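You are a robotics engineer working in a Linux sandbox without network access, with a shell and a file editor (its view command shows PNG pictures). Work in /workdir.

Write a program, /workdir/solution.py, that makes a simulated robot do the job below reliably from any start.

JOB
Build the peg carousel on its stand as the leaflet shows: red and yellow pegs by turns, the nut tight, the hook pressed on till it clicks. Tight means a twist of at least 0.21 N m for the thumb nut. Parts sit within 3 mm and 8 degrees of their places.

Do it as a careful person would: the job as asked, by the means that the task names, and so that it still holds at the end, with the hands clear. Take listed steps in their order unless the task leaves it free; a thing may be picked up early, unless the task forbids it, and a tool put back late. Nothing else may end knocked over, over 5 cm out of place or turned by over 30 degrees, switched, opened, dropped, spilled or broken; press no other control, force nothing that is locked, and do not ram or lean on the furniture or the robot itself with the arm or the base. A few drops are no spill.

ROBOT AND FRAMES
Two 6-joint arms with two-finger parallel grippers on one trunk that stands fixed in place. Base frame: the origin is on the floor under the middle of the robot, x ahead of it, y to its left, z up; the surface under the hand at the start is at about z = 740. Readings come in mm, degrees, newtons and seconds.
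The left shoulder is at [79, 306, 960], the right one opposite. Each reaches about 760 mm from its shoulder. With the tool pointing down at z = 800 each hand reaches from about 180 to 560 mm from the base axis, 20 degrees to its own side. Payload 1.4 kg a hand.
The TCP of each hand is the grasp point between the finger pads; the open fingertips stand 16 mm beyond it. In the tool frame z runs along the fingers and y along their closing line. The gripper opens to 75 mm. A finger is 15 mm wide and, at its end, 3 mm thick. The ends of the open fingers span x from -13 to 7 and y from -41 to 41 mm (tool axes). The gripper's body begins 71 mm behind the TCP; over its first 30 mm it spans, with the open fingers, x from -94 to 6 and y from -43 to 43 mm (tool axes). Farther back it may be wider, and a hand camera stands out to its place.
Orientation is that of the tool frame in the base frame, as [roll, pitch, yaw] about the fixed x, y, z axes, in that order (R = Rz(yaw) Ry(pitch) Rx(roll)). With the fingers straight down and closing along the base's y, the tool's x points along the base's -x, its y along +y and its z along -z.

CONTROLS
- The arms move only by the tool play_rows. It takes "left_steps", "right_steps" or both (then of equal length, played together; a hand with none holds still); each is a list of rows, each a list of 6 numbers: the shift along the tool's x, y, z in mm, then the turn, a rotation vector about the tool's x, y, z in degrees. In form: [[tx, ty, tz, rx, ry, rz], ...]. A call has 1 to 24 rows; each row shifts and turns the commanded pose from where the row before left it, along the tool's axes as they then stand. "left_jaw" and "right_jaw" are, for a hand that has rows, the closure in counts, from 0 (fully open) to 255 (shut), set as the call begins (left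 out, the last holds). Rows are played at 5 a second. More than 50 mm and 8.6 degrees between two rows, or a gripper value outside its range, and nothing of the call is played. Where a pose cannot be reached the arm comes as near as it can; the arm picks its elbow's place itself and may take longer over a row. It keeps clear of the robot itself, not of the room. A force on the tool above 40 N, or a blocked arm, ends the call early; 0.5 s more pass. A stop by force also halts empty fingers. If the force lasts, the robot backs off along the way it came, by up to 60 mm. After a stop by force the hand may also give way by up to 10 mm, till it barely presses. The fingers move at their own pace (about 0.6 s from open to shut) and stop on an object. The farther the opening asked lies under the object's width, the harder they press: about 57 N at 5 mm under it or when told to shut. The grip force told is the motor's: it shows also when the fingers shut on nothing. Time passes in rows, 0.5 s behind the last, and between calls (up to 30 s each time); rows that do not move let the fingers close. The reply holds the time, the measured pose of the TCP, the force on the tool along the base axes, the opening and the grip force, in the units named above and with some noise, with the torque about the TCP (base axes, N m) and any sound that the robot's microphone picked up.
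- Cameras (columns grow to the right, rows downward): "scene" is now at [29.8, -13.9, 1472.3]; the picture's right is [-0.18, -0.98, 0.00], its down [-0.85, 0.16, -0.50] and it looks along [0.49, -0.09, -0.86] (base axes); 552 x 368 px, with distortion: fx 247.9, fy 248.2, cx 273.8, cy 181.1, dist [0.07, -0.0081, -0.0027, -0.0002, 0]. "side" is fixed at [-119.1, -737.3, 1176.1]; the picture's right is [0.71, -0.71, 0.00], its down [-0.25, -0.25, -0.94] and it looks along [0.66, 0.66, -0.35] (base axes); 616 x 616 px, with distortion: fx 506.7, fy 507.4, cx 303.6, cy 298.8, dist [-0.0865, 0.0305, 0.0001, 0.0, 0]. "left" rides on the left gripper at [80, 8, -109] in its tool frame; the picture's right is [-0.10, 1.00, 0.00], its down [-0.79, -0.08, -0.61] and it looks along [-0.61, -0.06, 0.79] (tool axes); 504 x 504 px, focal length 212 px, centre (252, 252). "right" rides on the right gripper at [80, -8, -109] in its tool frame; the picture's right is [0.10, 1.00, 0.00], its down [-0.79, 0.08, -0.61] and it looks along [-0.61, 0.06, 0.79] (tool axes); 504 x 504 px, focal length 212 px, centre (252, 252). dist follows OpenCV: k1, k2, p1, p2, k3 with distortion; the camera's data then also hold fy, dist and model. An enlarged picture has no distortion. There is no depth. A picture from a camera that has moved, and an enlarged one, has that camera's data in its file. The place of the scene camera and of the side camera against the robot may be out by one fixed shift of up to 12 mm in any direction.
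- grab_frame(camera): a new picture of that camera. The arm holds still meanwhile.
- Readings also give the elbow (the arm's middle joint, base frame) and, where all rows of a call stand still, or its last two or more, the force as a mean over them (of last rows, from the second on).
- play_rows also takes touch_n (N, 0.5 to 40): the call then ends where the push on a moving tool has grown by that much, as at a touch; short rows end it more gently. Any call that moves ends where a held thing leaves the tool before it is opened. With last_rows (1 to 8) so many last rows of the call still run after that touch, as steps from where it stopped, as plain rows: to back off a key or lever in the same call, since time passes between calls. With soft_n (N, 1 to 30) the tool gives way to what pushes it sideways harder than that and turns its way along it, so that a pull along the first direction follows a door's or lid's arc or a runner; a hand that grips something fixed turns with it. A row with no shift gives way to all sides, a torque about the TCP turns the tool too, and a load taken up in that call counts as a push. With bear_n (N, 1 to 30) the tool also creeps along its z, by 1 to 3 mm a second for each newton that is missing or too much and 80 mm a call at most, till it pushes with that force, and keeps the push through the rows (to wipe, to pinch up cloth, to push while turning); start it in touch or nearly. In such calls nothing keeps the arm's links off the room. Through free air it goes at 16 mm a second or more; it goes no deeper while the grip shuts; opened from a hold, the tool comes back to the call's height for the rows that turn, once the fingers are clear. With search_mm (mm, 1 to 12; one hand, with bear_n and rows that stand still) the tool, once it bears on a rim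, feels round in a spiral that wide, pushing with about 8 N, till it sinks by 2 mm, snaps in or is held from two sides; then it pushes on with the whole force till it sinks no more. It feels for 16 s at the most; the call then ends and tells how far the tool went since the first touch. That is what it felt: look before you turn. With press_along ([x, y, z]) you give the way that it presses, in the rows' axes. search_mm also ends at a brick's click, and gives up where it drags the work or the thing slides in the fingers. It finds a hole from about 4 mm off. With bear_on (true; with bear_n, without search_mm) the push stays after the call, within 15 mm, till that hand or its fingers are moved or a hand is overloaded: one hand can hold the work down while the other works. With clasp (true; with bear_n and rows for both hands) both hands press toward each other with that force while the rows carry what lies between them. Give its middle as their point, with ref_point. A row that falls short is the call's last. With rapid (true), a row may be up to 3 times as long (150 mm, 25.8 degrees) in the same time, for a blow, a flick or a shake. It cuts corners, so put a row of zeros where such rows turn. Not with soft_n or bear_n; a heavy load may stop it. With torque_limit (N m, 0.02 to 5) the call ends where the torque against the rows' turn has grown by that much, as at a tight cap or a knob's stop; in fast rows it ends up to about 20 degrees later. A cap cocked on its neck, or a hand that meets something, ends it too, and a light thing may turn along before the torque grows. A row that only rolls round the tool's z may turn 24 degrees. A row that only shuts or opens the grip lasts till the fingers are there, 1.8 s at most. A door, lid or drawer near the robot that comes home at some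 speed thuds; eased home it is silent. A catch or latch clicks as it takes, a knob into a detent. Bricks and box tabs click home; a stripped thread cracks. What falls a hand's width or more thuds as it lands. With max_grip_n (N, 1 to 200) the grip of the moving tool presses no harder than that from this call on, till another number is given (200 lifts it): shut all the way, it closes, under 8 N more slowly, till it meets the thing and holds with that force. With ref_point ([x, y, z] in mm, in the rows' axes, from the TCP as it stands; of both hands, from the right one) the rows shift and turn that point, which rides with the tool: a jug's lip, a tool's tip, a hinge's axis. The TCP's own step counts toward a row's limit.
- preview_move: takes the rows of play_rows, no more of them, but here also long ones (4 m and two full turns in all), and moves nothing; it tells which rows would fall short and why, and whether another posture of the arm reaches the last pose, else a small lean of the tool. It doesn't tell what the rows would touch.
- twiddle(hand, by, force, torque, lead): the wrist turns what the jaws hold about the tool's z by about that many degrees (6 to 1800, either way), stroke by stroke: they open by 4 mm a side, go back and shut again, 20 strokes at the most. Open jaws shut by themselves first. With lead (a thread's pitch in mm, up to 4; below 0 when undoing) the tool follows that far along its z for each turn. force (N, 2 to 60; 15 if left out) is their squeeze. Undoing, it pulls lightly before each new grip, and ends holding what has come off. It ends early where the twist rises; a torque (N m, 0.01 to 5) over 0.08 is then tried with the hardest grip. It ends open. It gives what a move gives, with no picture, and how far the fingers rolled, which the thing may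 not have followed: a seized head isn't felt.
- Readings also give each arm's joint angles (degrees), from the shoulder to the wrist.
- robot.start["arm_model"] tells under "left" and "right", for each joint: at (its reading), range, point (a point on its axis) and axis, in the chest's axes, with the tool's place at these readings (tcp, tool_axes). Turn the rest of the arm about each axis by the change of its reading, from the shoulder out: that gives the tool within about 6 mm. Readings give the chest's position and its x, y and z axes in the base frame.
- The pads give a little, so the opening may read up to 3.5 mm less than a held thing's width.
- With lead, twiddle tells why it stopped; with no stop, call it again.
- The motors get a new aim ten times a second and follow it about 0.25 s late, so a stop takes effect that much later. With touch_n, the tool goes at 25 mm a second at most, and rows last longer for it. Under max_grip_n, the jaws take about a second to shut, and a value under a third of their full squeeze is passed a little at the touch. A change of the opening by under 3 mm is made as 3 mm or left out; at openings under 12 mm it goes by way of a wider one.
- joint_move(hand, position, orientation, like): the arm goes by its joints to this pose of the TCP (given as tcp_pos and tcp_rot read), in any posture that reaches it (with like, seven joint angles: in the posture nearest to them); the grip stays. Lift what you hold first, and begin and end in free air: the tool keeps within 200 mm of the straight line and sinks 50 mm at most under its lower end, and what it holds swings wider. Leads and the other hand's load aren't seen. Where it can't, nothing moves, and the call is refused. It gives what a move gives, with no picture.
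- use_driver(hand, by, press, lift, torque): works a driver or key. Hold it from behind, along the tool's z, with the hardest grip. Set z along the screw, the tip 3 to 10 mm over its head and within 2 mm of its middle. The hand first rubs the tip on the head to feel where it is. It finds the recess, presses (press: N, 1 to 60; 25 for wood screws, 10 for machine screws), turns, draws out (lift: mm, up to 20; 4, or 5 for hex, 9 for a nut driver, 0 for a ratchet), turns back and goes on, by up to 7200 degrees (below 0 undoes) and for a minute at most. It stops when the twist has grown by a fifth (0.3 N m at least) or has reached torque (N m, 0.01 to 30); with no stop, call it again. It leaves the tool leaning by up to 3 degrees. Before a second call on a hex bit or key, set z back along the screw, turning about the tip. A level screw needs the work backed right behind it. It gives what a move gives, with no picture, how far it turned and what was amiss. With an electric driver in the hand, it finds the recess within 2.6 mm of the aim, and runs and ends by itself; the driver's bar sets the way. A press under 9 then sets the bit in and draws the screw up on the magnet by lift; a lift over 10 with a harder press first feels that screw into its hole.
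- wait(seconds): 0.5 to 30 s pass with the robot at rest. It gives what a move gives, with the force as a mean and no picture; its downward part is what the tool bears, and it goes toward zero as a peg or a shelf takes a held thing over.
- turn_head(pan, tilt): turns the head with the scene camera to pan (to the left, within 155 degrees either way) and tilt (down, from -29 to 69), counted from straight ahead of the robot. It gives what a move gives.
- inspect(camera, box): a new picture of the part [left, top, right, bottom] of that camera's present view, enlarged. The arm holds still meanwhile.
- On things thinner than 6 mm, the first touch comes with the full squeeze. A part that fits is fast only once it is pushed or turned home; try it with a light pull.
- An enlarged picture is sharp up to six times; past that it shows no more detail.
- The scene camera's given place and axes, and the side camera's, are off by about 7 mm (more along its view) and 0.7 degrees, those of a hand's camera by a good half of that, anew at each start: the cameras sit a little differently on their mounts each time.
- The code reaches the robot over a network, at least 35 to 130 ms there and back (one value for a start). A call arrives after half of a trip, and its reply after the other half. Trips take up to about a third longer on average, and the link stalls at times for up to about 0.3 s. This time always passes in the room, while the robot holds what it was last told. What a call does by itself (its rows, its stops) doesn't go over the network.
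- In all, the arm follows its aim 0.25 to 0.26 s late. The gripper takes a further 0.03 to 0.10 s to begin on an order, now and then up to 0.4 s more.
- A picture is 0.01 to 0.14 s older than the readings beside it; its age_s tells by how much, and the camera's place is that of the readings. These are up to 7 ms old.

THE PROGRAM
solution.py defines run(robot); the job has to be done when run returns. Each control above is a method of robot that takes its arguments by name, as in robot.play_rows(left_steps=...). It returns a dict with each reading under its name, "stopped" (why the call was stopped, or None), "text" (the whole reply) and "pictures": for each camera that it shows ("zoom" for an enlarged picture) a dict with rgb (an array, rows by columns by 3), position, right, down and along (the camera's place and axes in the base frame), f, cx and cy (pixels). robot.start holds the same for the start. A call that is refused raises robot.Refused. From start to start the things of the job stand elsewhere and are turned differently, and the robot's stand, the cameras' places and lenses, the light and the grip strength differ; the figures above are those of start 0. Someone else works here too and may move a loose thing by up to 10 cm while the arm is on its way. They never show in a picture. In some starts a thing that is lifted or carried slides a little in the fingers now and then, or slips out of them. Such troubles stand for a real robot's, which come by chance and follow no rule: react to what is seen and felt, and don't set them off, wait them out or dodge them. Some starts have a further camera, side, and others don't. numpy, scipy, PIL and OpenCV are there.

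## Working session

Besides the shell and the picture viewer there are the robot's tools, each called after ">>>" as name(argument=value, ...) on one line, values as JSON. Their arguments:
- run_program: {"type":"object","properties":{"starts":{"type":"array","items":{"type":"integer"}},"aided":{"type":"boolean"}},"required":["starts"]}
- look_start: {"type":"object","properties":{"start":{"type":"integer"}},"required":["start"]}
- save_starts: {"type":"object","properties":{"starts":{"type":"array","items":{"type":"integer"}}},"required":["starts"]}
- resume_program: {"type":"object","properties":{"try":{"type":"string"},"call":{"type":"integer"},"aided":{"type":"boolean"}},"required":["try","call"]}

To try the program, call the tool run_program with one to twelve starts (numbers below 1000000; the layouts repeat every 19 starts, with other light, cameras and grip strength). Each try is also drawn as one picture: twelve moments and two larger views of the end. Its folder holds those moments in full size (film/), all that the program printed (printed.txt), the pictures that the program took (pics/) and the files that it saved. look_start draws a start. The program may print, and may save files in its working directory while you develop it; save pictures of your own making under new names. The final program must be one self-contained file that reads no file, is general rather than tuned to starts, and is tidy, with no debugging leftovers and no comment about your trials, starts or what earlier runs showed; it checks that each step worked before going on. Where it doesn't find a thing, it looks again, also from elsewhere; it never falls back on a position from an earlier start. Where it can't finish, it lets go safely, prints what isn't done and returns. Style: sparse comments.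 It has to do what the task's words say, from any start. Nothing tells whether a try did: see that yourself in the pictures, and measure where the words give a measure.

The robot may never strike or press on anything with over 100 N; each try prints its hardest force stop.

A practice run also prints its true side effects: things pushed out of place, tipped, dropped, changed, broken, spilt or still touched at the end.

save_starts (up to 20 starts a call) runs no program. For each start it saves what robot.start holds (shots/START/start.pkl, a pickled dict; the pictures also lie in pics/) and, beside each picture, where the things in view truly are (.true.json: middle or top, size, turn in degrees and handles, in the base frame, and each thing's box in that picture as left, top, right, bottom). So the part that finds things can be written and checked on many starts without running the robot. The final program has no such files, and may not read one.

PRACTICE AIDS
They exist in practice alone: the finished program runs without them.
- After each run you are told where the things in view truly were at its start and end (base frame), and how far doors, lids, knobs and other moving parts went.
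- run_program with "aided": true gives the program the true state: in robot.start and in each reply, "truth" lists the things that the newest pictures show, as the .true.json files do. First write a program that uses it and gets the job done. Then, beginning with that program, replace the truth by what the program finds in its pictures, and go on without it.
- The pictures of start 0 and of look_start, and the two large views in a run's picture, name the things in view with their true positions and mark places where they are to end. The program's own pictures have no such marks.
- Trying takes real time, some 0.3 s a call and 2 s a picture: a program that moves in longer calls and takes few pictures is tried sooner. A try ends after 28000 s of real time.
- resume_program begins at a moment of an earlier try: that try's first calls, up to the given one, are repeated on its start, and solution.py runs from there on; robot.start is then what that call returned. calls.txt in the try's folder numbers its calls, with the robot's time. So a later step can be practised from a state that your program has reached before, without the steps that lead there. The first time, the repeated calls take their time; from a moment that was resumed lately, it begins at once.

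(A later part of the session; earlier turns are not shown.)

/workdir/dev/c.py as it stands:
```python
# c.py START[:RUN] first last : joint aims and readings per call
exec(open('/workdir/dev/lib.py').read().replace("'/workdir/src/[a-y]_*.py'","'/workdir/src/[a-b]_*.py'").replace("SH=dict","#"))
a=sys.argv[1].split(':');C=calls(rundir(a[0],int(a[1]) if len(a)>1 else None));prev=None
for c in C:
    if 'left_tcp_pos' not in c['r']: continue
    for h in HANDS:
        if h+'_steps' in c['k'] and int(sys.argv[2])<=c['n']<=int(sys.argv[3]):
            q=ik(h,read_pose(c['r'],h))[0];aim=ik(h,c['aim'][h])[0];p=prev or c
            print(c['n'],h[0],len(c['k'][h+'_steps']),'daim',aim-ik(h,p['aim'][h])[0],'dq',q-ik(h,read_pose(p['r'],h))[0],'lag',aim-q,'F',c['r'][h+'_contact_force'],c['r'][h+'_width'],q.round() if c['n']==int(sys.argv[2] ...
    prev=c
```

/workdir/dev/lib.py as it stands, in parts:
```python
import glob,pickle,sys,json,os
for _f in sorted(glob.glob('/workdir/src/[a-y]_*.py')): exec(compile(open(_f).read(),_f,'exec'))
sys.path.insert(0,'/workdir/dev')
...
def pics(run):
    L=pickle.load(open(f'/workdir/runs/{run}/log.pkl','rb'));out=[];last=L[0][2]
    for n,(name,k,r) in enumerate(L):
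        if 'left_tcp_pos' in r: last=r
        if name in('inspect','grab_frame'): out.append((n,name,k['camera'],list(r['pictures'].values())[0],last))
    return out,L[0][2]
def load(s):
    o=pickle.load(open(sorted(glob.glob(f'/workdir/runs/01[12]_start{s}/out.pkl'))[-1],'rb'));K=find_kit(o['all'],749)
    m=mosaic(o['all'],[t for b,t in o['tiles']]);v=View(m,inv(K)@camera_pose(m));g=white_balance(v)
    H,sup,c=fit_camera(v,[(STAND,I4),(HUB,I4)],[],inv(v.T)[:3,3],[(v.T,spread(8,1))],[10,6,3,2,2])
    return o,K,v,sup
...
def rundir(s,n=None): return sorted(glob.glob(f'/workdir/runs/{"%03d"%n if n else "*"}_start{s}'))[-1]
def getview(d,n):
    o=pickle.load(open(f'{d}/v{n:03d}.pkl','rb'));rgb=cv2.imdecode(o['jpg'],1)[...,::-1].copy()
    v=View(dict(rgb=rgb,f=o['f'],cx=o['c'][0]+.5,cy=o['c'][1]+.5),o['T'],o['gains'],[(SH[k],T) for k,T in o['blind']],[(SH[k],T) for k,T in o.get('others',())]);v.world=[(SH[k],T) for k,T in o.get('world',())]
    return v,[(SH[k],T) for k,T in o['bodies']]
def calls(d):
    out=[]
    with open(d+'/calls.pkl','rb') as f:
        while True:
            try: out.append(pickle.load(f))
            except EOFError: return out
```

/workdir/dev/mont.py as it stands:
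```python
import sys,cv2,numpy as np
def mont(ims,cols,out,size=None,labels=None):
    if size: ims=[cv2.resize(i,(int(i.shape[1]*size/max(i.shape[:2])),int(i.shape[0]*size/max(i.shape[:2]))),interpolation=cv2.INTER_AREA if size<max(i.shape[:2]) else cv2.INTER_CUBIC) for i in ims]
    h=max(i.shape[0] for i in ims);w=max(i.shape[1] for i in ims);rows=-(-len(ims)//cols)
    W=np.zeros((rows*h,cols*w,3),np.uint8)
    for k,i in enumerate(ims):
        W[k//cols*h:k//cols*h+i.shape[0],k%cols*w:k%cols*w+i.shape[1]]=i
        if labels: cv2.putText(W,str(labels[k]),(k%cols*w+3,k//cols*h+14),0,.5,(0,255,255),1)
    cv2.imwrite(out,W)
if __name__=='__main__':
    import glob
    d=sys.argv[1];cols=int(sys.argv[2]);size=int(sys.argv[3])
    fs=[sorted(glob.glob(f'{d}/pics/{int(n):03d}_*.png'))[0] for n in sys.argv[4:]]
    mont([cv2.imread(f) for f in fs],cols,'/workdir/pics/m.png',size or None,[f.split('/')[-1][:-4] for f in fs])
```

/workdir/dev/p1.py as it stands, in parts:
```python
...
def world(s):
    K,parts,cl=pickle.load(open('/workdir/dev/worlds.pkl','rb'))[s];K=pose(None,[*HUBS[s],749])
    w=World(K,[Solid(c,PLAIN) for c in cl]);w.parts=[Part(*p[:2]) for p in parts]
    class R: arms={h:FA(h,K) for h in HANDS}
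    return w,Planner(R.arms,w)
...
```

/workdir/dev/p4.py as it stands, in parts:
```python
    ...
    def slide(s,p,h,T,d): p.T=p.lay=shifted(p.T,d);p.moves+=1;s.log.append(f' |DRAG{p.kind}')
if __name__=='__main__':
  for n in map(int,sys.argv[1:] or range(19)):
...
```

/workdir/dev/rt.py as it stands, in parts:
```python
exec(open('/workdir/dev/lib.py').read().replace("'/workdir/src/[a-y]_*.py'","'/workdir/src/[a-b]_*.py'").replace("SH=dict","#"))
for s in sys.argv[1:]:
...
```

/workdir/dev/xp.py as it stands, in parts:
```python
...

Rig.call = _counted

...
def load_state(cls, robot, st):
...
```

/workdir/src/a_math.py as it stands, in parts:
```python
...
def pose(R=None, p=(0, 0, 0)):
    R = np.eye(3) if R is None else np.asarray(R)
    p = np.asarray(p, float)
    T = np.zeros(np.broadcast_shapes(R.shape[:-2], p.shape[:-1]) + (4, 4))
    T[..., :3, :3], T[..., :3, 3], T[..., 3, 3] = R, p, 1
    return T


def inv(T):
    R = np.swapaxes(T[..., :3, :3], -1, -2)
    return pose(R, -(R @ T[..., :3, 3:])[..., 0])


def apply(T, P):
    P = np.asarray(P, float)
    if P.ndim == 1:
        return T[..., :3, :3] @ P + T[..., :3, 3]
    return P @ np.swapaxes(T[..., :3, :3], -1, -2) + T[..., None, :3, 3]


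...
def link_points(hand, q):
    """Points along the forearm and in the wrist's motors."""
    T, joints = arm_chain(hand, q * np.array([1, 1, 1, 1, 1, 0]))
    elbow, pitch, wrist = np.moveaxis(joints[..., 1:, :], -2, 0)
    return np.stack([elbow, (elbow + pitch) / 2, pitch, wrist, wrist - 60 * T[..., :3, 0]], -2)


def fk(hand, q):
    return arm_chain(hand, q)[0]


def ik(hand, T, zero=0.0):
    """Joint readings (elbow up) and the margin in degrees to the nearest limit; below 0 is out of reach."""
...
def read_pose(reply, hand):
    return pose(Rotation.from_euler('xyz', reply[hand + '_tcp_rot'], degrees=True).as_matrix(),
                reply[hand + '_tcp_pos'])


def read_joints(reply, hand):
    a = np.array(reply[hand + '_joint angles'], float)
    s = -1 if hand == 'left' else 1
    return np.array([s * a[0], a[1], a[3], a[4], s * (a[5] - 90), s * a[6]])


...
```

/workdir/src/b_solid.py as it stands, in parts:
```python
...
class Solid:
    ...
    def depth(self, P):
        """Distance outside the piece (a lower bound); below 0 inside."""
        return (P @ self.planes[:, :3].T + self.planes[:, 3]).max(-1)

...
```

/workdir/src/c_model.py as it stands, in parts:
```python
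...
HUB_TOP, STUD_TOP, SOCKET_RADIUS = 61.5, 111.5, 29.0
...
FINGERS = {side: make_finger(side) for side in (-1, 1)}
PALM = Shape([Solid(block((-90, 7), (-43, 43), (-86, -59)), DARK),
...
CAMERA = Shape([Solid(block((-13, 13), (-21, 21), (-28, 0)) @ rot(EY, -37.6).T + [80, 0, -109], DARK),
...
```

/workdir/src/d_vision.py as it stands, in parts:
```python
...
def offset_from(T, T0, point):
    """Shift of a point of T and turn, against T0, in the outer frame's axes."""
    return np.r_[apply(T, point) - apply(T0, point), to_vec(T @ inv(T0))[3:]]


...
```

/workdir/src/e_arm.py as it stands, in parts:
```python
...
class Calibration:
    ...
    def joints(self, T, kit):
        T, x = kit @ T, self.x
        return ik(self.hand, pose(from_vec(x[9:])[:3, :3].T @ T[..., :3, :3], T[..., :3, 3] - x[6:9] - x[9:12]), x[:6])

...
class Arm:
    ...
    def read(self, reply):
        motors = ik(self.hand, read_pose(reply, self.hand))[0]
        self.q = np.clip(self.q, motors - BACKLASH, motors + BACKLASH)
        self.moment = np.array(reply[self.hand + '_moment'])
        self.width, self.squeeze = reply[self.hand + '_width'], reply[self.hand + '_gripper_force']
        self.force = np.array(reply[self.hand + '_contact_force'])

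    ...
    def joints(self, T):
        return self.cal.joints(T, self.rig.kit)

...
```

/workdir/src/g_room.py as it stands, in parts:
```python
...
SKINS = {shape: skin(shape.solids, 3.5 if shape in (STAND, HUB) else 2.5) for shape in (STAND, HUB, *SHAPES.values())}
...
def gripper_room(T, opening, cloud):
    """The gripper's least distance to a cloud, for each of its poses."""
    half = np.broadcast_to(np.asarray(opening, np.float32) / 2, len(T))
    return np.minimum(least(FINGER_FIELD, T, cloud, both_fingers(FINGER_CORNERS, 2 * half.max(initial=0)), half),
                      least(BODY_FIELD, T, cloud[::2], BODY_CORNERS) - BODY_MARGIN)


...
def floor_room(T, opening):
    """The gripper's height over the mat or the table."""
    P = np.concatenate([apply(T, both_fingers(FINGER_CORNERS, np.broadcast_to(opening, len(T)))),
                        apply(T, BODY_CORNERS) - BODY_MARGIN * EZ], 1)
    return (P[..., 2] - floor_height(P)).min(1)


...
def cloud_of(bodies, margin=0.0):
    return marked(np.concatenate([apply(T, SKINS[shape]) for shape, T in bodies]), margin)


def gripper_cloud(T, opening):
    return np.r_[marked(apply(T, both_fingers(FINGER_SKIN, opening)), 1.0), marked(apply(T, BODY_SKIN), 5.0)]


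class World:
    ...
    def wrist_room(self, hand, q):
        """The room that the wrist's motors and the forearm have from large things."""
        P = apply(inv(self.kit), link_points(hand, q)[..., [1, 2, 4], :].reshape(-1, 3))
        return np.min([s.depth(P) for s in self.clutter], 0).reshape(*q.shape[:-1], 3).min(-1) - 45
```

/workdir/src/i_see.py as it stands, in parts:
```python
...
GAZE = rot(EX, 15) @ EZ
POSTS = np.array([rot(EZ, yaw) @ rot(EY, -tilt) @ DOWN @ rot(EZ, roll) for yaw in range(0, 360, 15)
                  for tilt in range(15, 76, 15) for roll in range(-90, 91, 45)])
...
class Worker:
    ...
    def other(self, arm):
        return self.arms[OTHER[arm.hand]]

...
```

```bash
cd /workdir && sed -n 95,133p src/a_math.py; cat > dev/c2.py <<'E'
exec(open('/workdir/dev/lib.py').read().replace("'/workdir/src/[a-y]_*.py'","'/workdir/src/[a-b]_*.py'").replace("SH=dict","#"))
K=np.array([1.4, 1.4, 1.4, 0.175, 0.175, 0.175])
a=sys.argv[1].split(':');C=calls(rundir(a[0],int(a[1]) if len(a)>1 else None));prev=None;h=sys.argv[4]
for c in C:
    if 'left_tcp_pos' not in c['r']: continue
    if int(sys.argv[2])<=c['n']<=int(sys.argv[3]):
            T=read_pose(c['r'],h);q=ik(h,T)[0];aim=ik(h,c['aim'][h])[0]
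            J=np.array([offset_from(fk(h,q+d),fk(h,q),np.zeros(3)) for d in np.eye(6)*.01]).T*100
            tau=np.degrees(J[:3].T@np.array(c['r'][h+'_contact_force'])/1000)+J[3:].T@np.array(c['r'][h+'_moment'])
            lag=-tau/K
            print(c['n'],c['name'][:4],len(c['k'].get(h+'_steps',())),'%.1f'%c['r']['time_s'],'q',q[1:4].round(1),np.array(c['r'][h+'_joint angles'])[[1,3,5]],'lag',(aim-q)[1:4],'felt',lag[1:4],'cart',offset_from(c['aim'][h],fk(h,q+lag),np.zeros(3)).round(1))
E
python dev/c2.py 6:24 73 98 right | cut -c1-230
```

```text
        axis = np.cross(a, EX if abs(a[0]) < 0.9 else EY)
    return rot(unit(axis), angle(a, b))


def wrap(deg):
    return (np.asarray(deg) + 180) % 360 - 180


# ---------------------------------------------------------------- arm kinematics
# Joints: base turn, shoulder, elbow, wrist pitch, wrist swing (0 = straight), roll.

SHOULDER_OUT, UPPER_ARM, FOREARM, FOREARM_BEND, WRIST = 20.0, 264.0, 252.24, 13.76, 74.0
TOOL_OFFSET = np.array([44.0, 0.0, 166.3])
ARM_BASE = {'left': np.array([60.0, 300.0, 960.0]), 'right': np.array([60.0, -300.0, 960.0])}
LOW, HIGH = np.array([-120, -60, 26.0, -87, -87, -117]), np.array([120, 115, 160.0, 87, 87, 117])


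def arm_chain(hand, q):
    """Tool pose and the points shoulder, elbow, wrist pitch, wrist centre."""
    q = np.asarray(q, float)
    R1 = rot(EZ, q[..., 0])
    shoulder = ARM_BASE[hand] + R1 @ (SHOULDER_OUT * EX)
    elbow = shoulder + R1 @ rot(EY, q[..., 1]) @ (UPPER_ARM * EZ)
    pitch = elbow + R1 @ rot(EY, q[..., 1] + q[..., 2] - FOREARM_BEND) @ (FOREARM * EZ)
    R4 = R1 @ rot(EY, q[..., 1] + q[..., 2] + q[..., 3])
    wrist = pitch + R4 @ (WRIST * EZ)
    R = R4 @ rot(EX, q[..., 4]) @ rot(EZ, q[..., 5])
    return pose(R, wrist + R @ TOOL_OFFSET), np.stack([shoulder, elbow, pitch, wrist], -2)


def link_points(hand, q):
    """Points along the forearm and in the wrist's motors."""
    T, joints = arm_chain(hand, q * np.array([1, 1, 1, 1, 1, 0]))
    elbow, pitch, wrist = np.moveaxis(joints[..., 1:, :], -2, 0)
    return np.stack([elbow, (elbow + pitch) / 2, pitch, wrist, wrist - 60 * T[..., :3, 0]], -2)


def fk(hand, q):
    return arm_chain(hand, q)[0]Traceback (most recent call last):
  File "/workdir/dev/c2.py", line 8, in <module>
    J=np.array([offset_from(fk(h,q+d),fk(h,q),np.zeros(3)) for d in np.eye(6)*.01]).T*100
                ^^^^^^^^^^^
NameError: name 'offset_from' is not defined
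```

```bash
cd /workdir && grep -n -A6 "^def offset_from" src/*.py | head -12; sed -i 's/\[a-b\]_/[a-d]_/' dev/c2.py; python dev/c2.py 6:24 73 98 right | cut -c1-230
```

```text
src/d_vision.py:199:def offset_from(T, T0, point):
src/d_vision.py-200-    """Shift of a point of T and turn, against T0, in the outer frame's axes."""
src/d_vision.py-201-    return np.r_[apply(T, point) - apply(T0, point), to_vec(T @ inv(T0))[3:]]
src/d_vision.py-202-
src/d_vision.py-203-
src/d_vision.py-204-def solve_pose(groups, T, point, priors, scales, edge_error):
src/d_vision.py-205-    """Gauss-Newton on a pose T. groups(T) yields matches, their camera-from-shape pose, the camera's pose and a sign."""
73 play 16 157.9 q [63.2 43.2 33.5] [63.2 43.1 90.7] lag [ 0.58 -0.22 -0.46] felt [-0.21 -0.65 -5.34] cart [-15.2 -13.7 -22.8  -3.5   5.   -0. ]
76 play 3 159.6 q [64.1 42.1 33.1] [64.1 42.1 90.6] lag [ 1.21 -0.29 -0.23] felt [0.35 0.34 1.63] cart [ 6.3  4.3 -1.2  1.3 -1.   0.5]
77 play 1 160.3 q [64.5 43.3 32.9] [64.5 43.3 90.3] lag [ 1.34 -0.69  0.77] felt [ 0.09 -0.74 -7.5 ] cart [-27.8 -17.1 -32.8  -5.    8.2   0.9]
78 play 1 161.2 q [63.9 44.9 31.1] [63.9 44.9 89.9] lag [-0.37 -2.49  1.3 ] felt [-1.17 -1.36 -7.7 ] cart [-26.7 -11.6 -23.3  -4.5   7.4   1. ]
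79 play 1 162.1 q [63.7 44.  31.9] [63.5 44.4 90.3] lag [-0.63 -2.05  1.  ] felt [-0.24  0.18  2.75] cart [12.  10.4 22.3  2.5 -3.6  0.1]
80 play 1 162.8 q [63.6 44.5 31.5] [63.5 44.7 90.3] lag [ 1.12 -2.75  1.53] felt [ 0.85  1.53 10.71] cart [ 40.9  34.5  38.9   8.1 -10.4  -0.2]
81 play 6 164.6 q [65.  43.5 30. ] [65.1 43.2 90.4] lag [ 1.04 -0.23  1.09] felt [ 1.09  0.22 -2.51] cart [-11.8  -3.1  -4.4  -1.7   2.6   0.4]
83 play 4 166.2 q [64.6 43.3 30.6] [64.8 43.  90.4] lag [-0.68 -1.41  1.29] felt [-0.95 -0.5  -0.75] cart [-3.5 -2.5 -1.4 -0.9  1.1 -0.1]
85 play 2 167.4 q [62.1 48.4 27.7] [62.  48.7 90.7] lag [-0.74  0.09  0.27] felt [ 0.75  1.81 12.99] cart [ 49.8  34.7  47.5   9.2 -13.   -0.5]
86 play 1 168.2 q [61.9 48.9 27.8] [61.8 49.2 90.7] lag [-0.75 -0.25  0.79] felt [-0.03  0.59  5.43] cart [19.2 12.  22.2  3.4 -5.2 -0.3]
87 play 1 169.0 q [61.8 49.2 27.7] [61.9 49.1 90.6] lag [-0.78 -0.95  1.04] felt [-1.51 -1.81 -9.99] cart [-37.6 -18.8 -43.   -7.1  10.4   1.4]
88 play 1 169.8 q [61.8 48.7 28.4] [61.8 48.7 90.6] lag [-0.83 -0.68  0.33] felt [-1.45 -1.5  -7.57] cart [-24.  -19.6 -32.5  -5.8   7.3  -0. ]
89 play 1 170.6 q [61.9 48.7 27.6] [61.9 48.8 90.5] lag [ 0.84 -0.97  0.29] felt [ -1.1   -2.   -13.16] cart [-40.3 -31.  -65.2 -10.   13.    0.1]
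90 play 1 171.5 q [61.8 48.9 27.9] [61.8 48.9 90.5] lag [-0.58 -0.75  0.45] felt [ 0.61  1.85 13.81] cart [ 54.3  38.5  50.3  10.  -13.9  -0.7]
91 play 1 172.3 q [61.8 49.1 27.8] [61.8 49.  90.6] lag [-0.29 -1.18  0.41] felt [-0.94 -0.91 -4.35] cart [-16.8  -5.6 -16.7  -2.6   4.5   0.6]
92 play 1 173.1 q [61.6 48.2 28.1] [61.6 48.  90.6] lag [-0.39 -0.5  -0.08] felt [0.06 0.53 4.49] cart [21.   8.9 21.1  3.2 -5.2 -0.7]
93 play 1 173.9 q [62.2 47.8 29. ] [62.2 47.9 90.5] lag [ 0.55  0.83 -0.34] felt [0.29 0.5  3.29] cart [ 7.4  9.6  2.5  2.1 -2.2 -0.1]
94 play 1 174.8 q [62.7 47.5 28.9] [62.7 47.4 90.5] lag [ 0.14  0.77 -0.48] felt [-0.42 -1.06 -7.78] cart [-24.  -24.  -36.4  -6.3   7.4  -0.8]
95 play 1 175.6 q [62.7 47.1 29.2] [62.6 47.3 90.5] lag [-0.92  1.25 -0.64] felt [ 0.94  1.82 12.49] cart [ 43.7  39.   44.3   9.9 -12.1  -0.3]
96 play 5 177.2 q [62.7 48.4 27.8] [62.8 48.3 90.7] lag [-1.01  1.32 -1.47] felt [0.83 1.18 7.09] cart [30.8 19.4 34.7  6.1 -8.3 -1. ]
98 play 3 178.6 q [63.4 48.4 27.2] [63.4 48.3 90.4] lag [ 1.12 -1.08 -1.12] felt [ -1.15  -2.04 -13.82] cart [-38.4 -30.5 -66.7  -9.3  12.9   0.6]
```

```bash
cd /workdir && ls dev dev/* | head -100 | tr '\n' ' '; echo; grep -l "search_mm" -r dev runs --include=*.py --include=calls.txt 2>/dev/null | head; grep -l "bear_n" -r dev runs --include=*.py --include=calls.txt 2>/dev/null | head; ls runs | sed 's/_start.*//' | uniq | tr '\n' ' '; ls runs/024_start6 | grep -v -E "^(v[0-9]|state)"; cat src/c_model.py
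```

```text
dev/b_solid_old.py dev/bp.py dev/c.py dev/c2.py dev/e1.py dev/e2.py dev/exp1.py dev/exp10.py dev/exp11.py dev/exp12.py dev/exp2.py dev/exp3.py dev/exp4.py dev/exp5.py dev/exp6.py dev/exp7.py dev/exp8.py dev/exp9.py dev/f1.py dev/f2.py dev/full.py dev/g1.pkl dev/g1.py dev/g2.py dev/g3.pkl dev/g3.py dev/g4.py dev/g5.py dev/g6.py dev/geo.py dev/k0.py dev/lib.py dev/loc_006_start0.pkl dev/loc_006_start1.pkl dev/loc_006_start4.pkl dev/mk.sh dev/mont.py dev/p1.py dev/p2.py dev/p3.py dev/p4.py dev/p5.py dev/p6.py dev/plot.py dev/rt.py dev/s1.py dev/s2.py dev/s3.py dev/s4.py dev/s5.py dev/sub.py dev/t1.py dev/t2.py dev/v.py dev/v2.py dev/worlds.pkl dev/x_sync.py dev/xp.py  dev: b_solid_old.py bp.py c.py c2.py e1.py e2.py exp1.py exp10.py exp11.py exp12.py exp2.py exp3.py exp4.py exp5.py exp6.py exp7.py exp8.py exp9.py f1.py f2.py full.py g1.pkl g1.py g2.py g3.pkl g3.py g4.py g5.py g6.py geo.py k0.py lib.py loc_006_start0.pkl loc_006_start1.pkl loc_006_start4.pkl mk.sh mont.py p1.py p2.py p3.py 
002 003 004 005 006 007 008 009 010 011 012 013 014 015 016 017 018 019 020 021 022 023 024 calls.pkl
calls.txt
film
film.png
out.txt
pics
printed.txt
solution.py


# ---------------------------------------------------------------- the kit (mm)
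# Kit frame: on the mat's top under the stud, x toward the leaflet, z up.

TABLE_Z, MAT_X, MAT_Y = -9.0, (-185.9, 141.8), (-387.5, 387.5)
HUB_TOP, STUD_TOP, SOCKET_RADIUS = 61.5, 111.5, 29.0
RACK_X, RACK_Y, RACK_TOP = (-55.0, -125.0), (-355.0, -185.0), 55.7
SPOKES = [30 + 60 * k for k in range(6)]
HEX = 1 / np.cos(np.pi / 6)


def make_stand():
    wood = [lathe([(49.5 * HEX, 36), (49.5 * HEX, 45.5)], 6), lathe([(25, 0), (25, 36)]),
            lathe([(3.55, 0), (3.55, 7.1)], 12, at=(20, -200))]
    for a in SPOKES:
        wood += [lathe([(7, 0), (7, 61)], 20, at=(rot(EZ, a) @ EX * 92)[:2]),
                 block((44.4, 49.5), (-17, 17), (45.5, 53.5)) @ rot(EZ, a).T]
    wood += [block((-154.5, 115), (y - 4, y + 4), (0, 12.9)) for y in (240.1, 295.1)]
    for x in RACK_X:
        wood += [block((x + s * 6.7, x + s * 11), RACK_Y, (47.3, RACK_TOP)) for s in (-1, 1)]
        wood += [block((x - 10.6, x + 10.6), (y, y + s * 8), (0, 47.3)) for y, s in zip(RACK_Y, (1, -1))]
    return Shape([Solid(p, WOOD) for p in wood], [(rectangle(MAT_X, MAT_Y, 0), MAT)], step=2, halo=0)


def make_hub():
    sockets = [(rectangle((20.8, 37.2), (-4.2, 4.2), HUB_TOP) @ rot(EZ, a).T, PLAIN) for a in SPOKES]
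    stud = lathe([(4.9, HUB_TOP), (4.9, STUD_TOP - 1.3), (3.9, STUD_TOP)])
    return Shape([Solid(lathe([(43 * HEX, 45.5), (43 * HEX, HUB_TOP)], 6), TEAL), Solid(stud, WHITE, crease=60)],
                 sockets, step=1, halo=0)


def make_arm():
    """x runs from the tab's middle to the eye, z = 0 is the bar's underside."""
    tab = np.r_[block((-7.7, 7.7), (-3.9, 3.9), (-9.6, 0)), rectangle((-6.9, 6.9), (-3.1, 3.1), -10.4)]
    return Shape([Solid(rounded_block((-10, 82.6), (-6, 6), (0, 11.6), 0.8), WHITE, crease=50),
                  Solid(tab, WHITE, crease=50), Solid(block((104.8, 109), (-6, 6), (0, 8)), WHITE),
                  *(Solid(block((80, 109), (s * 6, s * 10.8), (0, 8)), WHITE) for s in (-1, 1))], step=1)


def make_peg(colour):
    """z = 0 is the head's underside; the legs are wide along x."""
    legs = np.concatenate([rectangle((-a, a), (-b, b), z) for a, b, z in
                           ((8.5, 5, 0), (8.5, 5, -20), (7.5, 5, -40.5), (3.6, 3.6, -50.2))])
    return Shape([Solid(rounded_block((-8.5, 8.5), (-10.5, 10.5), (0, 14), 1.7), colour, crease=50),
                  Solid(legs, colour)], step=1)


def make_cover():
    return Shape([Solid(lathe([(46, 0), (46, 3.2)], 48), TEAL), Solid(lathe([(15, 3.2), (15, 15.3)], 32), TEAL)],
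                 [(circle(5.4, 15.3), PLAIN)], step=1)


def make_nut():
    return Shape([Solid(lathe([(14.5, 0), (14.5, 10.7)], 48), BLACK)], [(circle(6.14, 10.7), PLAIN)], step=0.7)


def make_hook():
    a = np.radians(np.linspace(-50, 200, 11))
    path = np.r_[[[0, 22.5], [0, 29.3]], np.c_[19.8 * np.cos(a), 55.1 + 19.8 * np.sin(a)]]
    return Shape([Solid(lathe([(10, 0), (10, 17.5), (5, 22.5)]), TEAL)] + wire(path, 3.65, TEAL),
                 [(circle(5.4, 0)[::-1], PLAIN)], step=1)


STAND, HUB = make_stand(), make_hub()
SHAPES = {'arm': make_arm(), 'red': make_peg(RED), 'yellow': make_peg(YELLOW), 'cover': make_cover(),
          'nut': make_nut(), 'hook': make_hook()}


# ---------------------------------------------------------------- the gripper (tool frame)

def make_finger(side):
    """One finger with its pad at y = 0."""
    rows = [(TIP, 7, -5, 0, 2.8), (-11, 6.7, -28, 0.4, 7.8), (-41, 6.5, -64, 5, 20.5)]
    rings = [rectangle((a, b), (side * c, side * d), z) for z, a, b, c, d in rows]
    rings.append(block((6.5, -94), (side * 5, side * 25), (-49, -62)))
    return Shape([Solid(np.r_[a, b], DARK, drawn=n < 2) for n, (a, b) in enumerate(zip(rings, rings[1:]))], halo=1.5)


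TIP = 15.6
FINGERS = {side: make_finger(side) for side in (-1, 1)}
PALM = Shape([Solid(block((-90, 7), (-43, 43), (-86, -59)), DARK),
              Solid(lathe([(32, -215), (32, -86)], 12, at=(-44, 0)), DARK)], halo=1.5)
CAMERA = Shape([Solid(block((-13, 13), (-21, 21), (-28, 0)) @ rot(EY, -37.6).T + [80, 0, -109], DARK),
                Solid(np.r_[block((-20, -10), (-14, 14), (-135, -105)), block((85, 95), (-14, 14), (-140, -118))], DARK)], halo=3)


def gripper_bodies(T, width):
    return [(PALM, T)] + [(FINGERS[s], T @ pose(None, [0, s * width / 2, 0])) for s in (-1, 1)]
```

```bash
cd /workdir && export OMP_NUM_THREADS=1; cat dev/v2.py | head -20; python dev/v2.py 3 500 6:24/31 6:24/-32 6:24/33 6:24/-36 6:24/-60 6:24/61; python dev/c.py 6:24 128 137 | cut -c1-220
```

```text
# v2.py cols size START[:RUN]/n ...
exec(open('/workdir/dev/lib.py').read().replace("'/workdir/src/[a-y]_*.py'","'/workdir/src/[a-f]_*.py'"))
ims=[]
for a in sys.argv[3:]:
    s,n=a.split('/');s=s.split(':');n=int(n);v,b=getview(rundir(s[0],int(s[1]) if len(s)>1 else None),abs(n));ims.append(draw(v,b if n>0 else [],2 if v.w<600 and int(sys.argv[2])>600 else 1))
mont(ims,int(sys.argv[1]),'/workdir/pics/m.png',int(sys.argv[2]),sys.argv[3:])
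128 l 1 daim [-0.03 -0.24 -0.54 -0.17 -0.05 -0.  ] dq [-0.   -0.6   0.07  0.22 -0.08 -0.02] lag [-0.05 -1.37 -0.46  0.03  0.18  0.  ] F [7.9, -4.9, -1.5] 11.3 [-29.  58.  55.  30.   1.   5.]
129 l 1 daim [-0.02  2.28  0.18 -0.67  0.3  -0.  ] dq [ 0.01  0.13  0.43 -1.06  0.11  0.06] lag [-0.08  0.77 -0.71  0.42  0.37 -0.06] F [-4.3, 2.3, 1.0] 11.3 
130 l 1 daim [-0.01 -0.32  1.08  0.36 -0.17  0.01] dq [-0.02 -0.05  0.63 -0.08 -0.01 -0.07] lag [-0.07  0.5  -0.26  0.86  0.21  0.02] F [5.5, -3.1, 0.5] 11.3 
131 l 1 daim [-0.   -1.49 -0.46  0.22 -0.1   0.  ] dq [-0.   -0.1   0.1  -0.1   0.01 -0.01] lag [-0.07 -0.89 -0.82  1.18  0.11  0.04] F [4.5, -2.2, -0.9] 11.3 
132 l 1 daim [-0.   -0.11 -0.32  0.22 -0.05 -0.  ] dq [-0.1   0.1  -0.3   0.4  -0.02  0.01] lag [ 0.03 -1.11 -0.84  1.    0.07  0.02] F [-6.0, 3.7, -3.0] 11.3 
133 l 5 daim [ 0.    2.62  1.57 -2.63  0.43 -0.  ] dq [-0.01  0.67  0.13 -0.79  0.09 -0.01] lag [ 0.04  0.85  0.59 -0.84  0.41  0.03] F [5.3, -3.0, 2.9] 11.3 
135 l 3 daim [ 0.    0.59  0.22 -0.34 -1.18 -0.52] dq [ 0.13  0.04  0.08 -0.03 -0.05 -0.05] lag [-0.09  1.39  0.74 -1.16 -0.72 -0.44] F [-1.9, 1.1, 4.1] 11.3 
137 l 6 daim [-0.   -3.06 -2.62  3.55  0.29  0.18] dq [-0.02 -0.51 -0.79  1.3   0.05  0.06] lag [-0.07 -1.16 -1.09  1.09 -0.47 -0.32] F [-1.0, 1.4, -2.4] 11.3 
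```

View /workdir/pics/m.png

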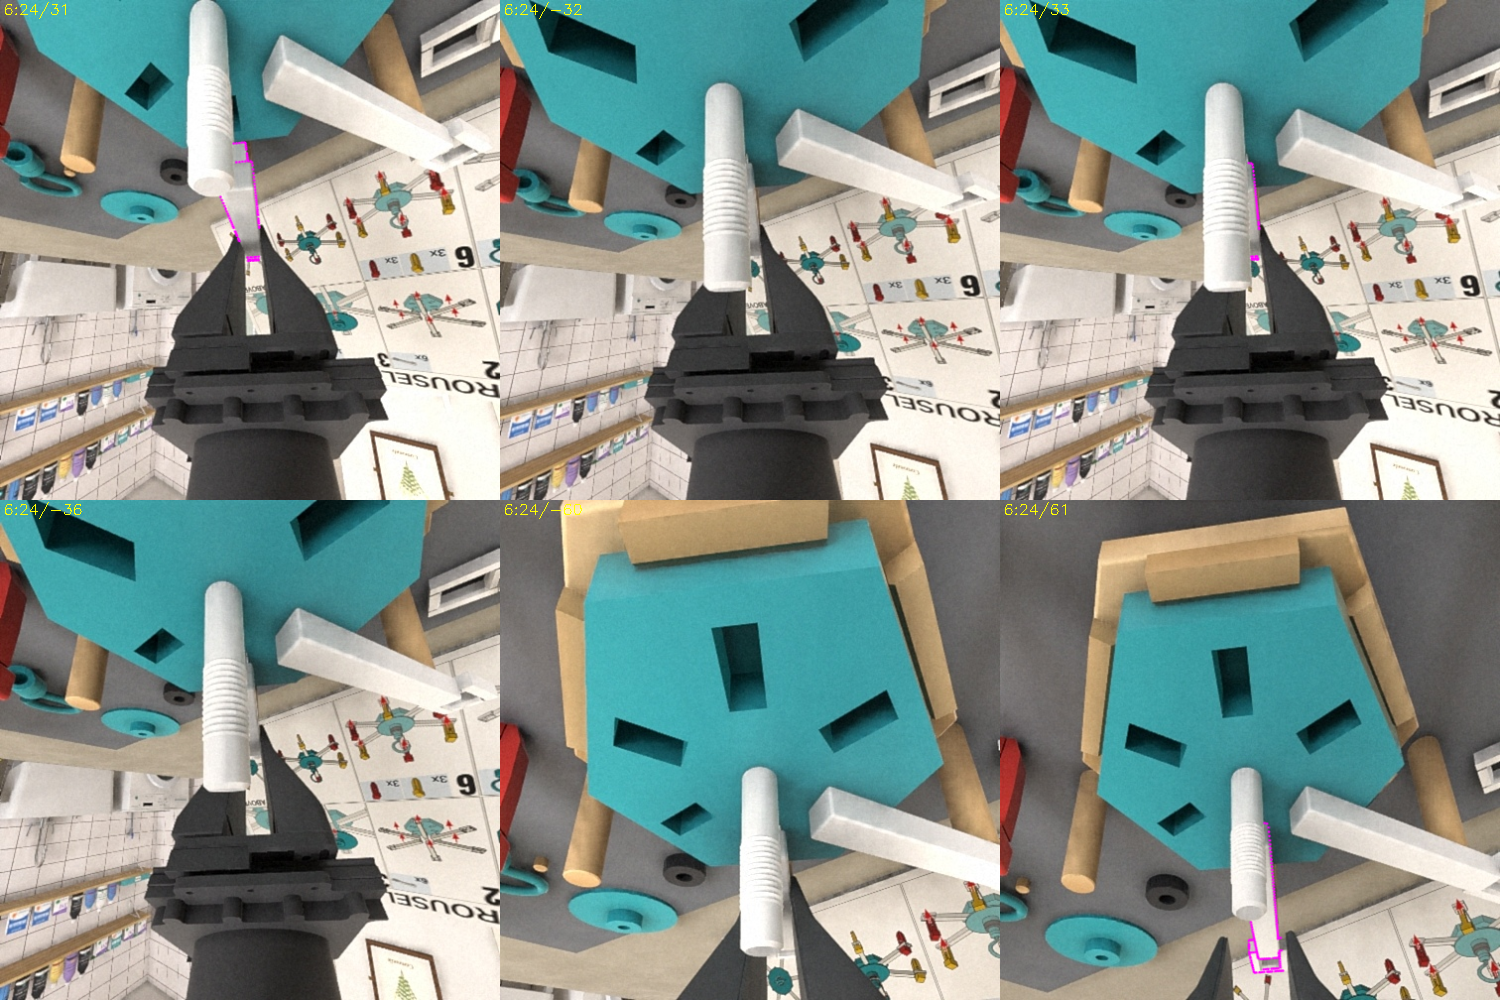

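```bash
cd /workdir && export OMP_NUM_THREADS=1; cat > dev/t3.py <<'E'
exec(open('/workdir/dev/lib.py').read().replace("'/workdir/src/[a-y]_*.py'","'/workdir/src/[a-g]_*.py'"))
d=rundir(6,24)
for n in (33,37,60):
    v,b=getview(d,n)
    tool=v.T@v.blind[0][1] if v.blind else None
    print(n,[ (k) for k in range(len(v.blind))],'cam',v.T[:3,3],'tcp',tool[:3,3],'z',tool[:3,2],'x',tool[:3,0])
    print(' stud top in tool',apply(inv(tool),np.array([0,0,STUD_TOP])),' cam frame',apply(inv(v.T),np.array([0,0,STUD_TOP])))
    cloud=cloud_of(v.world)
    P=apply(inv(tool),cloud[:,:3])
    for name,sol in [('palm',PALM.solids[0]),('wrist',PALM.solids[1]),('cam',CAMERA.solids[0]),('bracket',CAMERA.solids[1])]+[('f%d'%i,s) for i,s in enumerate(FINGERS[1].solids)]:
        Q=P.copy()
        if name[0]=='f': Q[:,1]=np.abs(Q[:,1])-5.7
        D=sol.depth(Q);k=D.argmin();print('  ',name,'%.1f'%D[k],P[k].round(1),cloud[k,:3].round(1))
E
python dev/t3.py
```

```text
33 [0, 1, 2] cam [-32.84  27.39 115.53] tcp [ 72.83 -42.32  78.31] z [ 0.51 -0.3  -0.8 ] x [-0.7  0.4 -0.6]
 stud top in tool [ 47.87  -0.25 -76.85]  cam frame [-4.04  8.   42.01]
   palm 34.4 [ 41.3  52.2 -24.6] [57.7 26.8 73.1]
   wrist 54.6 [ 44.3  -0.6 -72.6] [  4.5  -3.  110.2]
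   cam 35.8 [ 96.9  -1.5 -50.9] [-21.5  10.7  61.5]
   bracket 34.0 [ 52.2  -0.6 -78.5] [ -4.    1.9 110.2]
   f0 0.8 [ 6.9  6.4 16.4] [ 79.7 -39.   61. ]
   f1 25.4 [ 9.6 -0.  14.4] [ 73.5 -42.9  61. ]
   f2 33.8 [ 40.3  54.3 -23.9] [59.8 28.1 73.1]
37 [0, 1, 2] cam [-32.7   26.88 122.46] tcp [ 73.65 -42.22  86.01] z [ 0.52 -0.3  -0.8 ] x [-0.7   0.39 -0.6 ]
 stud top in tool [ 52.56  -0.12 -71.37]  cam frame [-4.36  0.94 43.49]
   palm 39.6 [ 46.4  58.7 -19.4] [60.4 32.8 73.1]
   wrist 59.1 [ 49.   -0.8 -67.1] [  4.4  -3.3 110.2]
   cam 41.5 [ 98.    1.4 -43. ] [-16.2  10.5  61.5]
   bracket 40.0 [ 56.8  -0.7 -72.9] [ -4.1   1.6 110.2]
   f0 5.9 [13.  -2.7 21.5] [ 74.4 -46.   61. ]
   f1 31.1 [14.9 -0.4 20.1] [ 73.5 -42.9  61. ]
   f2 37.6 [ 43.7  56.1 -17.4] [62.  28.9 73.1]
60 [0, 1, 2] cam [-60.46  44.79 135.25] tcp [ 40.03 -22.8   82.84] z [ 0.42 -0.26 -0.87] x [-0.76  0.43 -0.49]
 stud top in tool [ 25.99  -0.98 -47.61]  cam frame [-2.63  7.47 78.5 ]
   palm 15.5 [ 22.5  -1.  -44.1] [  4.1  -2.4 110.2]
   wrist 39.4 [ 26.7   3.9 -46.6] [  2.3   4.3 110.2]
   cam 53.8 [ 94.4  74.4 -30. ] [-6.7 89.8 61. ]
   bracket 60.6 [ 31.  -1. -49.] [ -4.4   2.5 110.2]
   f0 6.2 [13.2 12.9 16.8] [ 43.5 -10.4  61.5]
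   f1 16.0 [ 22.5  -1.  -44.1] [  4.1  -2.4 110.2]
   f2 16.0 [ 22.5  -1.  -44.1] [  4.1  -2.4 110.2]
```

```bash
cd /workdir && export OMP_NUM_THREADS=1; ls runs/024_start1 | grep state | tr '\n' ' '; cat > dev/t4.py <<'E'
exec(open('/workdir/dev/lib.py').read())
_n=note
exec(open('/workdir/dev/xp.py').read().replace("Rig.call = _counted",""))
def note(*a,**k): print(*a)
def loaded(d,n):
    return load_state(Builder,None,pickle.load(open(f'{d}/state{n:04d}.pkl','rb')))
if __name__=='__main__':
  w=loaded(rundir(1,24),int(sys.argv[1]))
  part=[p for p in w.world.parts if p.place][-1]
  for arm in w.arms.values():
    points=apply(part.T,SKINS[part.shape][::20])
    rays = POSTS @ arm.mount[:3, :3] @ GAZE
    n = np.repeat(np.flatnonzero((rays[:, 2] < -0.22) & (rays[:, 2] > -0.75)), 3)
    rays, distance = rays[n], np.resize([280.0, 360, 450], len(n))
    eyes = points.mean(0) - rays * distance[:, None]
    q, margin = arm.joints(pose(POSTS[n], eyes - POSTS[n] @ arm.mount[:3, 3]))
    links = link_points(arm.hand, q)[:, 2:]
    a=margin>6;b=a&((links[..., 0] > 230) | (np.abs(links[..., 1]) > 280)).all(1)
    print(arm.hand,arm.q,len(n),a.sum(),b.sum())
    Q=q[b];T=arm.tool(Q);other=w.other(arm)
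    cloud=np.r_[w.world.cloud(),gripper_cloud(other.tool(),other.width)]
    apart = np.linalg.norm(link_points(arm.hand, Q)[:, :, None] - link_points(other.hand, other.q), axis=-1).min((1, 2))
    for name,r in dict(g=gripper_room(T, arm.width, cloud), f=floor_room(T, arm.width), w=w.world.wrist_room(arm.hand, Q), a=(apart - 120) / 2).items(): print('  ',name,(r>19).sum(),np.percentile(r,[10,50,90]) if len(r) else '')
E
python dev/t4.py 127
```

```text
state0042.pkl state0065.pkl state0127.pkl state0151.pkl state0182.pkl state0205.pkl state0231.pkl state0265.pkl left [ 95.02 -10.66 105.27  80.17  -0.2   -0.34] 864 181 154
   g 0 [-3.93 17.   17.  ]
   f 154 [120.52 168.22 259.87]
   w 154 [ 98.97 184.78 254.21]
   a 106 [-13.91  43.4  108.72]
right [23.48 38.82 86.21 18.88 -3.28 -3.44] 864 195 168
   g 0 [17. 17. 17.]
   f 168 [121.62 169.66 263.91]
   w 168 [100.73 181.65 243.5 ]
   a 168 [139.94 210.6  235.59]
```

```bash
cd /workdir && sed -n '/^class Part/,$p' src/f_find.py; grep -n -B1 -A22 "^def rests\|^RESTS" src/f_find.py | head -60
```

```text
class Part:
    """A part: its pose (None while it is held), other poses that it may have, and its place on the carousel."""

    def __init__(self, kind, T):
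        self.kind, self.shape, self.T, self.lay = kind, SHAPES[kind], T, T
        self.place, self.fast, self.moves, self.rivals, self.spots = None, False, 0, [], np.zeros((0, 4, 4))

    @property
    def body(self):
        return self.shape, self.T

    @property
    def centre(self):
        return apply(self.T, self.shape.centre)


def evidence(view, colour, ignored):
    """Per pixel: 1 for this colour, -1 for background, near 0 for what may hide a part."""
    share = view.share(colour)
    hiding = np.max([view.share(c) for c in (WOOD, TEAL, RED, YELLOW, WHITE) if c != colour], 0)
    return np.where(ignored, -0.15, share - (1 - share) * (1 - 0.85 * hiding)).astype(np.float32)


def window(view, centre, radius):
    """Corner and size of the part of the view that shows a ball, and the pixels to a millimetre there."""
    C = apply(inv(view.T), centre)
    px = view.f / max(C[2], 30)
    half = radius * px * np.linalg.norm(C) / max(C[2], 30)
    low = np.clip(view.project(C) - half, 0, [view.w - 2, view.h - 2]).astype(int)
    high = np.clip(view.project(C) + half, low + 2, [view.w, view.h]).astype(int)
    return low, high - low, px


def covered(view, weight, shape, T):
    """The evidence under a part's outline in square millimetres, and its mean."""
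    low, size, px = window(view, apply(T, shape.centre), shape.radius + 2)
    mask = silhouette(view, shape, T, low, tuple(size[::-1])) > 0
    values = weight[low[1]:low[1] + size[1], low[0]:low[0] + size[0]][mask]
    return values.sum() / px ** 2, values.mean() if len(values) else -1.0


def guesses(view, kind, weight, pixel, level=0.0, slopes=(-11, 0, 9)):
    """Poses that rest at a level near a pixel and whose outlines cover the most evidence, the best first."""
    shape, spot, found = SHAPES[kind], view.on_plane(pixel, level + 10), []
    low, size, px = window(view, spot, 2 * shape.radius + 15)
    scale = min(1.0, 0.6 / px)
    patch = cv2.resize(weight[low[1]:low[1] + size[1], low[0]:low[0] + size[0]], None, fx=scale, fy=scale,
                       interpolation=cv2.INTER_AREA)
    rests = RESTS[kind]
    if kind == 'arm':
        rests = [(resting(kind, rot(EY, slope) @ T[:3, :3]), period) for T, period in rests for slope in slopes]
    for way, (rest, period) in enumerate(rests):
        height = apply(rest, shape.centre)[2] + level
        middle = view.on_plane(pixel, height)
        for yaw in range(0, period, 5 if kind == 'arm' else 10):
            T = pose(rot(EZ, yaw), [*middle[:2], level]) @ rest
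            mask = silhouette(view, shape, T, low, patch.shape, scale)
            x, y, w, h = cv2.boundingRect(mask)
            if w:
                _, best, _, at = cv2.minMaxLoc(cv2.matchTemplate(patch, mask[y:y + h, x:x + w].astype(np.float32), cv2.TM_CCORR))
                moved = view.on_plane(view.pixel(middle) + (np.array(at) - [x, y]) / scale, height)
                found.append((best, way, yaw, shifted(T, moved - middle)))
    found.sort(key=lambda f: -f[0])
    kept = []
    for f in found:
        if f[0] > 0.6 * found[0][0] and all(f[1] != g[1] or abs(wrap(f[2] - g[2])) > 20 for g in kept):
            kept.append(f)
    return [f[3] for f in kept[:10]]


def floor_height(P):
    on_mat = (P[..., 0] > MAT_X[0]) & (P[..., 0] < MAT_X[1]) & (np.abs(P[..., 1]) < MAT_Y[1])
    return np.where(on_mat, 0.0, TABLE_Z)


def to_rest(shape, T, ray, supports):
    """Slide a part along the line of sight until it lies on something. Returns the pose and whether it does."""
    steps = np.arange(-24, 25, 0.5)
    P = apply(T, shape.P[::3]) + steps[:, None, None] * ray
    room = (P[..., 2] - floor_height(P)).min(1)
    for other, X in supports:
        if np.linalg.norm(apply(X, other.centre) - apply(T, shape.centre)) < other.radius + shape.radius + 24:
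            Q = apply(inv(X), P)
            for s in other.solids:
                near = ((Q > s.low - 1) & (Q < s.high + 1)).all(-1)
                depth = np.full(near.shape, 9.0)
                depth[near] = s.depth(Q[near]) + 7 * other.halo
                room = np.minimum(room, depth.min(1))
    n = np.flatnonzero(room >= min(room.max() - 0.2, -0.4))[-1]
    return shifted(T, steps[n] * ray), n < len(steps) - 1


def nearest_twin(kind, T, like):
    """Of the poses that look the same as T, the one nearest to another."""
    twins = {'arm': [0], 'hook': [0], 'red': [0, 180], 'yellow': [0, 180]}.get(kind, np.arange(360))
    twins = T @ pose(rot(EZ, np.array(twins, float)))
    return twins[np.einsum('nij,ij->n', twins[:, :3, :3], like[:3, :3]).argmax()]


def judged(view, kind, weight, start, others, likely=1.0, settle=True):
    """Fit a lying part from a starting pose. Returns its worth, the mean evidence, the edge support and the pose."""
    shape = SHAPES[kind]
    reaches = np.clip(np.array([5, 3, 2]) * window(view, apply(start, shape.centre), 1)[2], 2.5, 24)
    T = fit_body([view], shape, start, [(start, spread([8, 8, 1], [3, 3, 10]))], reaches[:2], others)[0]
    if settle:
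        T, borne = to_rest(shape, T, unit(apply(T, shape.centre) - view.T[:3, 3]), others)
        likely *= (0.8 if T[2, 2] < -0.5 else 1.0) * (1.0 if borne else 0.5)
    T, _, support = fit_body([view], shape, T, [(T, spread([8, 8, 2.5], 6))], reaches[1:], others)
    area, mean = covered(view, weight, shape, T)
    return max(area, 0) * (0.5 + support[:2].sum()) * likely, mean, support[0], T


def find_parts(view, kind, count, known, ignored, hints=()):
    """Up to count more parts of a kind, besides the known bodies, outside the ignored pixels."""
    shape, colour, found = SHAPES[kind], COLOURS[kind], []
    px = view.f / np.linalg.norm(view.T[:3, 3])
    ignored = ignored.copy()

    def explain(other, T):
        ignored[cv2.dilate(silhouette(view, other, T), disc(1.5 * px + 0.5)) > 0] = True

    for other, T in known:
        if (other.colour == colour).any():
            explain(other, T)
    tried = np.zeros_like(ignored)
    for _ in range(count + 6):
        weight = evidence(view, colour, ignored)
        solid = cv2.morphologyEx(((weight > 0.7) & ~tried).astype(np.uint8), cv2.MORPH_OPEN, disc(1.5 * px))
        spots = blobs(solid, 25 * px * px)
        if not spots or len(found) >= count:
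            break
        mask, others = spots[0][0], list(known) + [p.body for p in found]
        pixel = np.argwhere(mask).mean(0)[::-1]
        starts = guesses(view, kind, weight, pixel)
        if np.hypot(*view.on_plane(pixel, HUB_TOP + 15)[:2]) < 150:
            starts += guesses(view, kind, weight, pixel, HUB_TOP + 6)[:5]
        fits = [judged(view, kind, weight, T, others) for T in starts]
        fits += [judged(view, kind, weight, T, others, 1.05, False) for T in hints
                 if np.linalg.norm(view.pixel(apply(T, shape.centre)) - pixel) < shape.radius * px]
        if kind == 'arm' and max((f[2] for f in fits), default=0) < 0.7:
            fits += [judged(view, kind, weight, T, others, 0.9) for T in guesses(view, kind, weight, pixel, 0, (-45, -28, 24, 42))]
        fits.sort(key=lambda f: -f[0])
        if fits and fits[0][1] > 0.25 and fits[0][2] > (0.65 if kind == 'nut' else 0.5):
            part = Part(kind, fits[0][3])
            part.seen = fits[0][1:3]  #DBG
            for worth, _, _, T in fits:
                if worth > 0.78 * fits[0][0] and all(np.dot(gap(nearest_twin(kind, T, X), X), [1, 0.4]) > 7 for X in [part.T] + part.rivals):
                    part.rivals.append(T)
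            found.append(part)
            explain(*part.body)
        else:
            tried |= mask
    return found
27-
28:RESTS = {kind: rest_poses(kind) for kind in SHAPES}
29-
30-
31-def white_balance(view):
32-    mat = view.mat_colours()
33-    if len(mat) > 12:
34-        grey = np.median(mat, 0)
35-        view.balance(grey.mean() / grey)
36-    return view.gains
37-
38-
39-def blobs(mask, least):
40-    count, labels, stats, _ = cv2.connectedComponentsWithStats(mask.astype(np.uint8))
41-    return [(labels == n, stats[n]) for n in np.argsort(-stats[:, 4]) if n and stats[n, 4] >= least]
42-
43-
44-def disc(radius):
45-    return cv2.getStructuringElement(cv2.MORPH_ELLIPSE, (2 * int(radius) + 1,) * 2)
46-
47-
48-def find_kit(picture, top):
49-    """The kit's pose in the base frame from a wide picture, or None. top is the likely height of the mat."""
50-    camera = camera_pose(picture)
```

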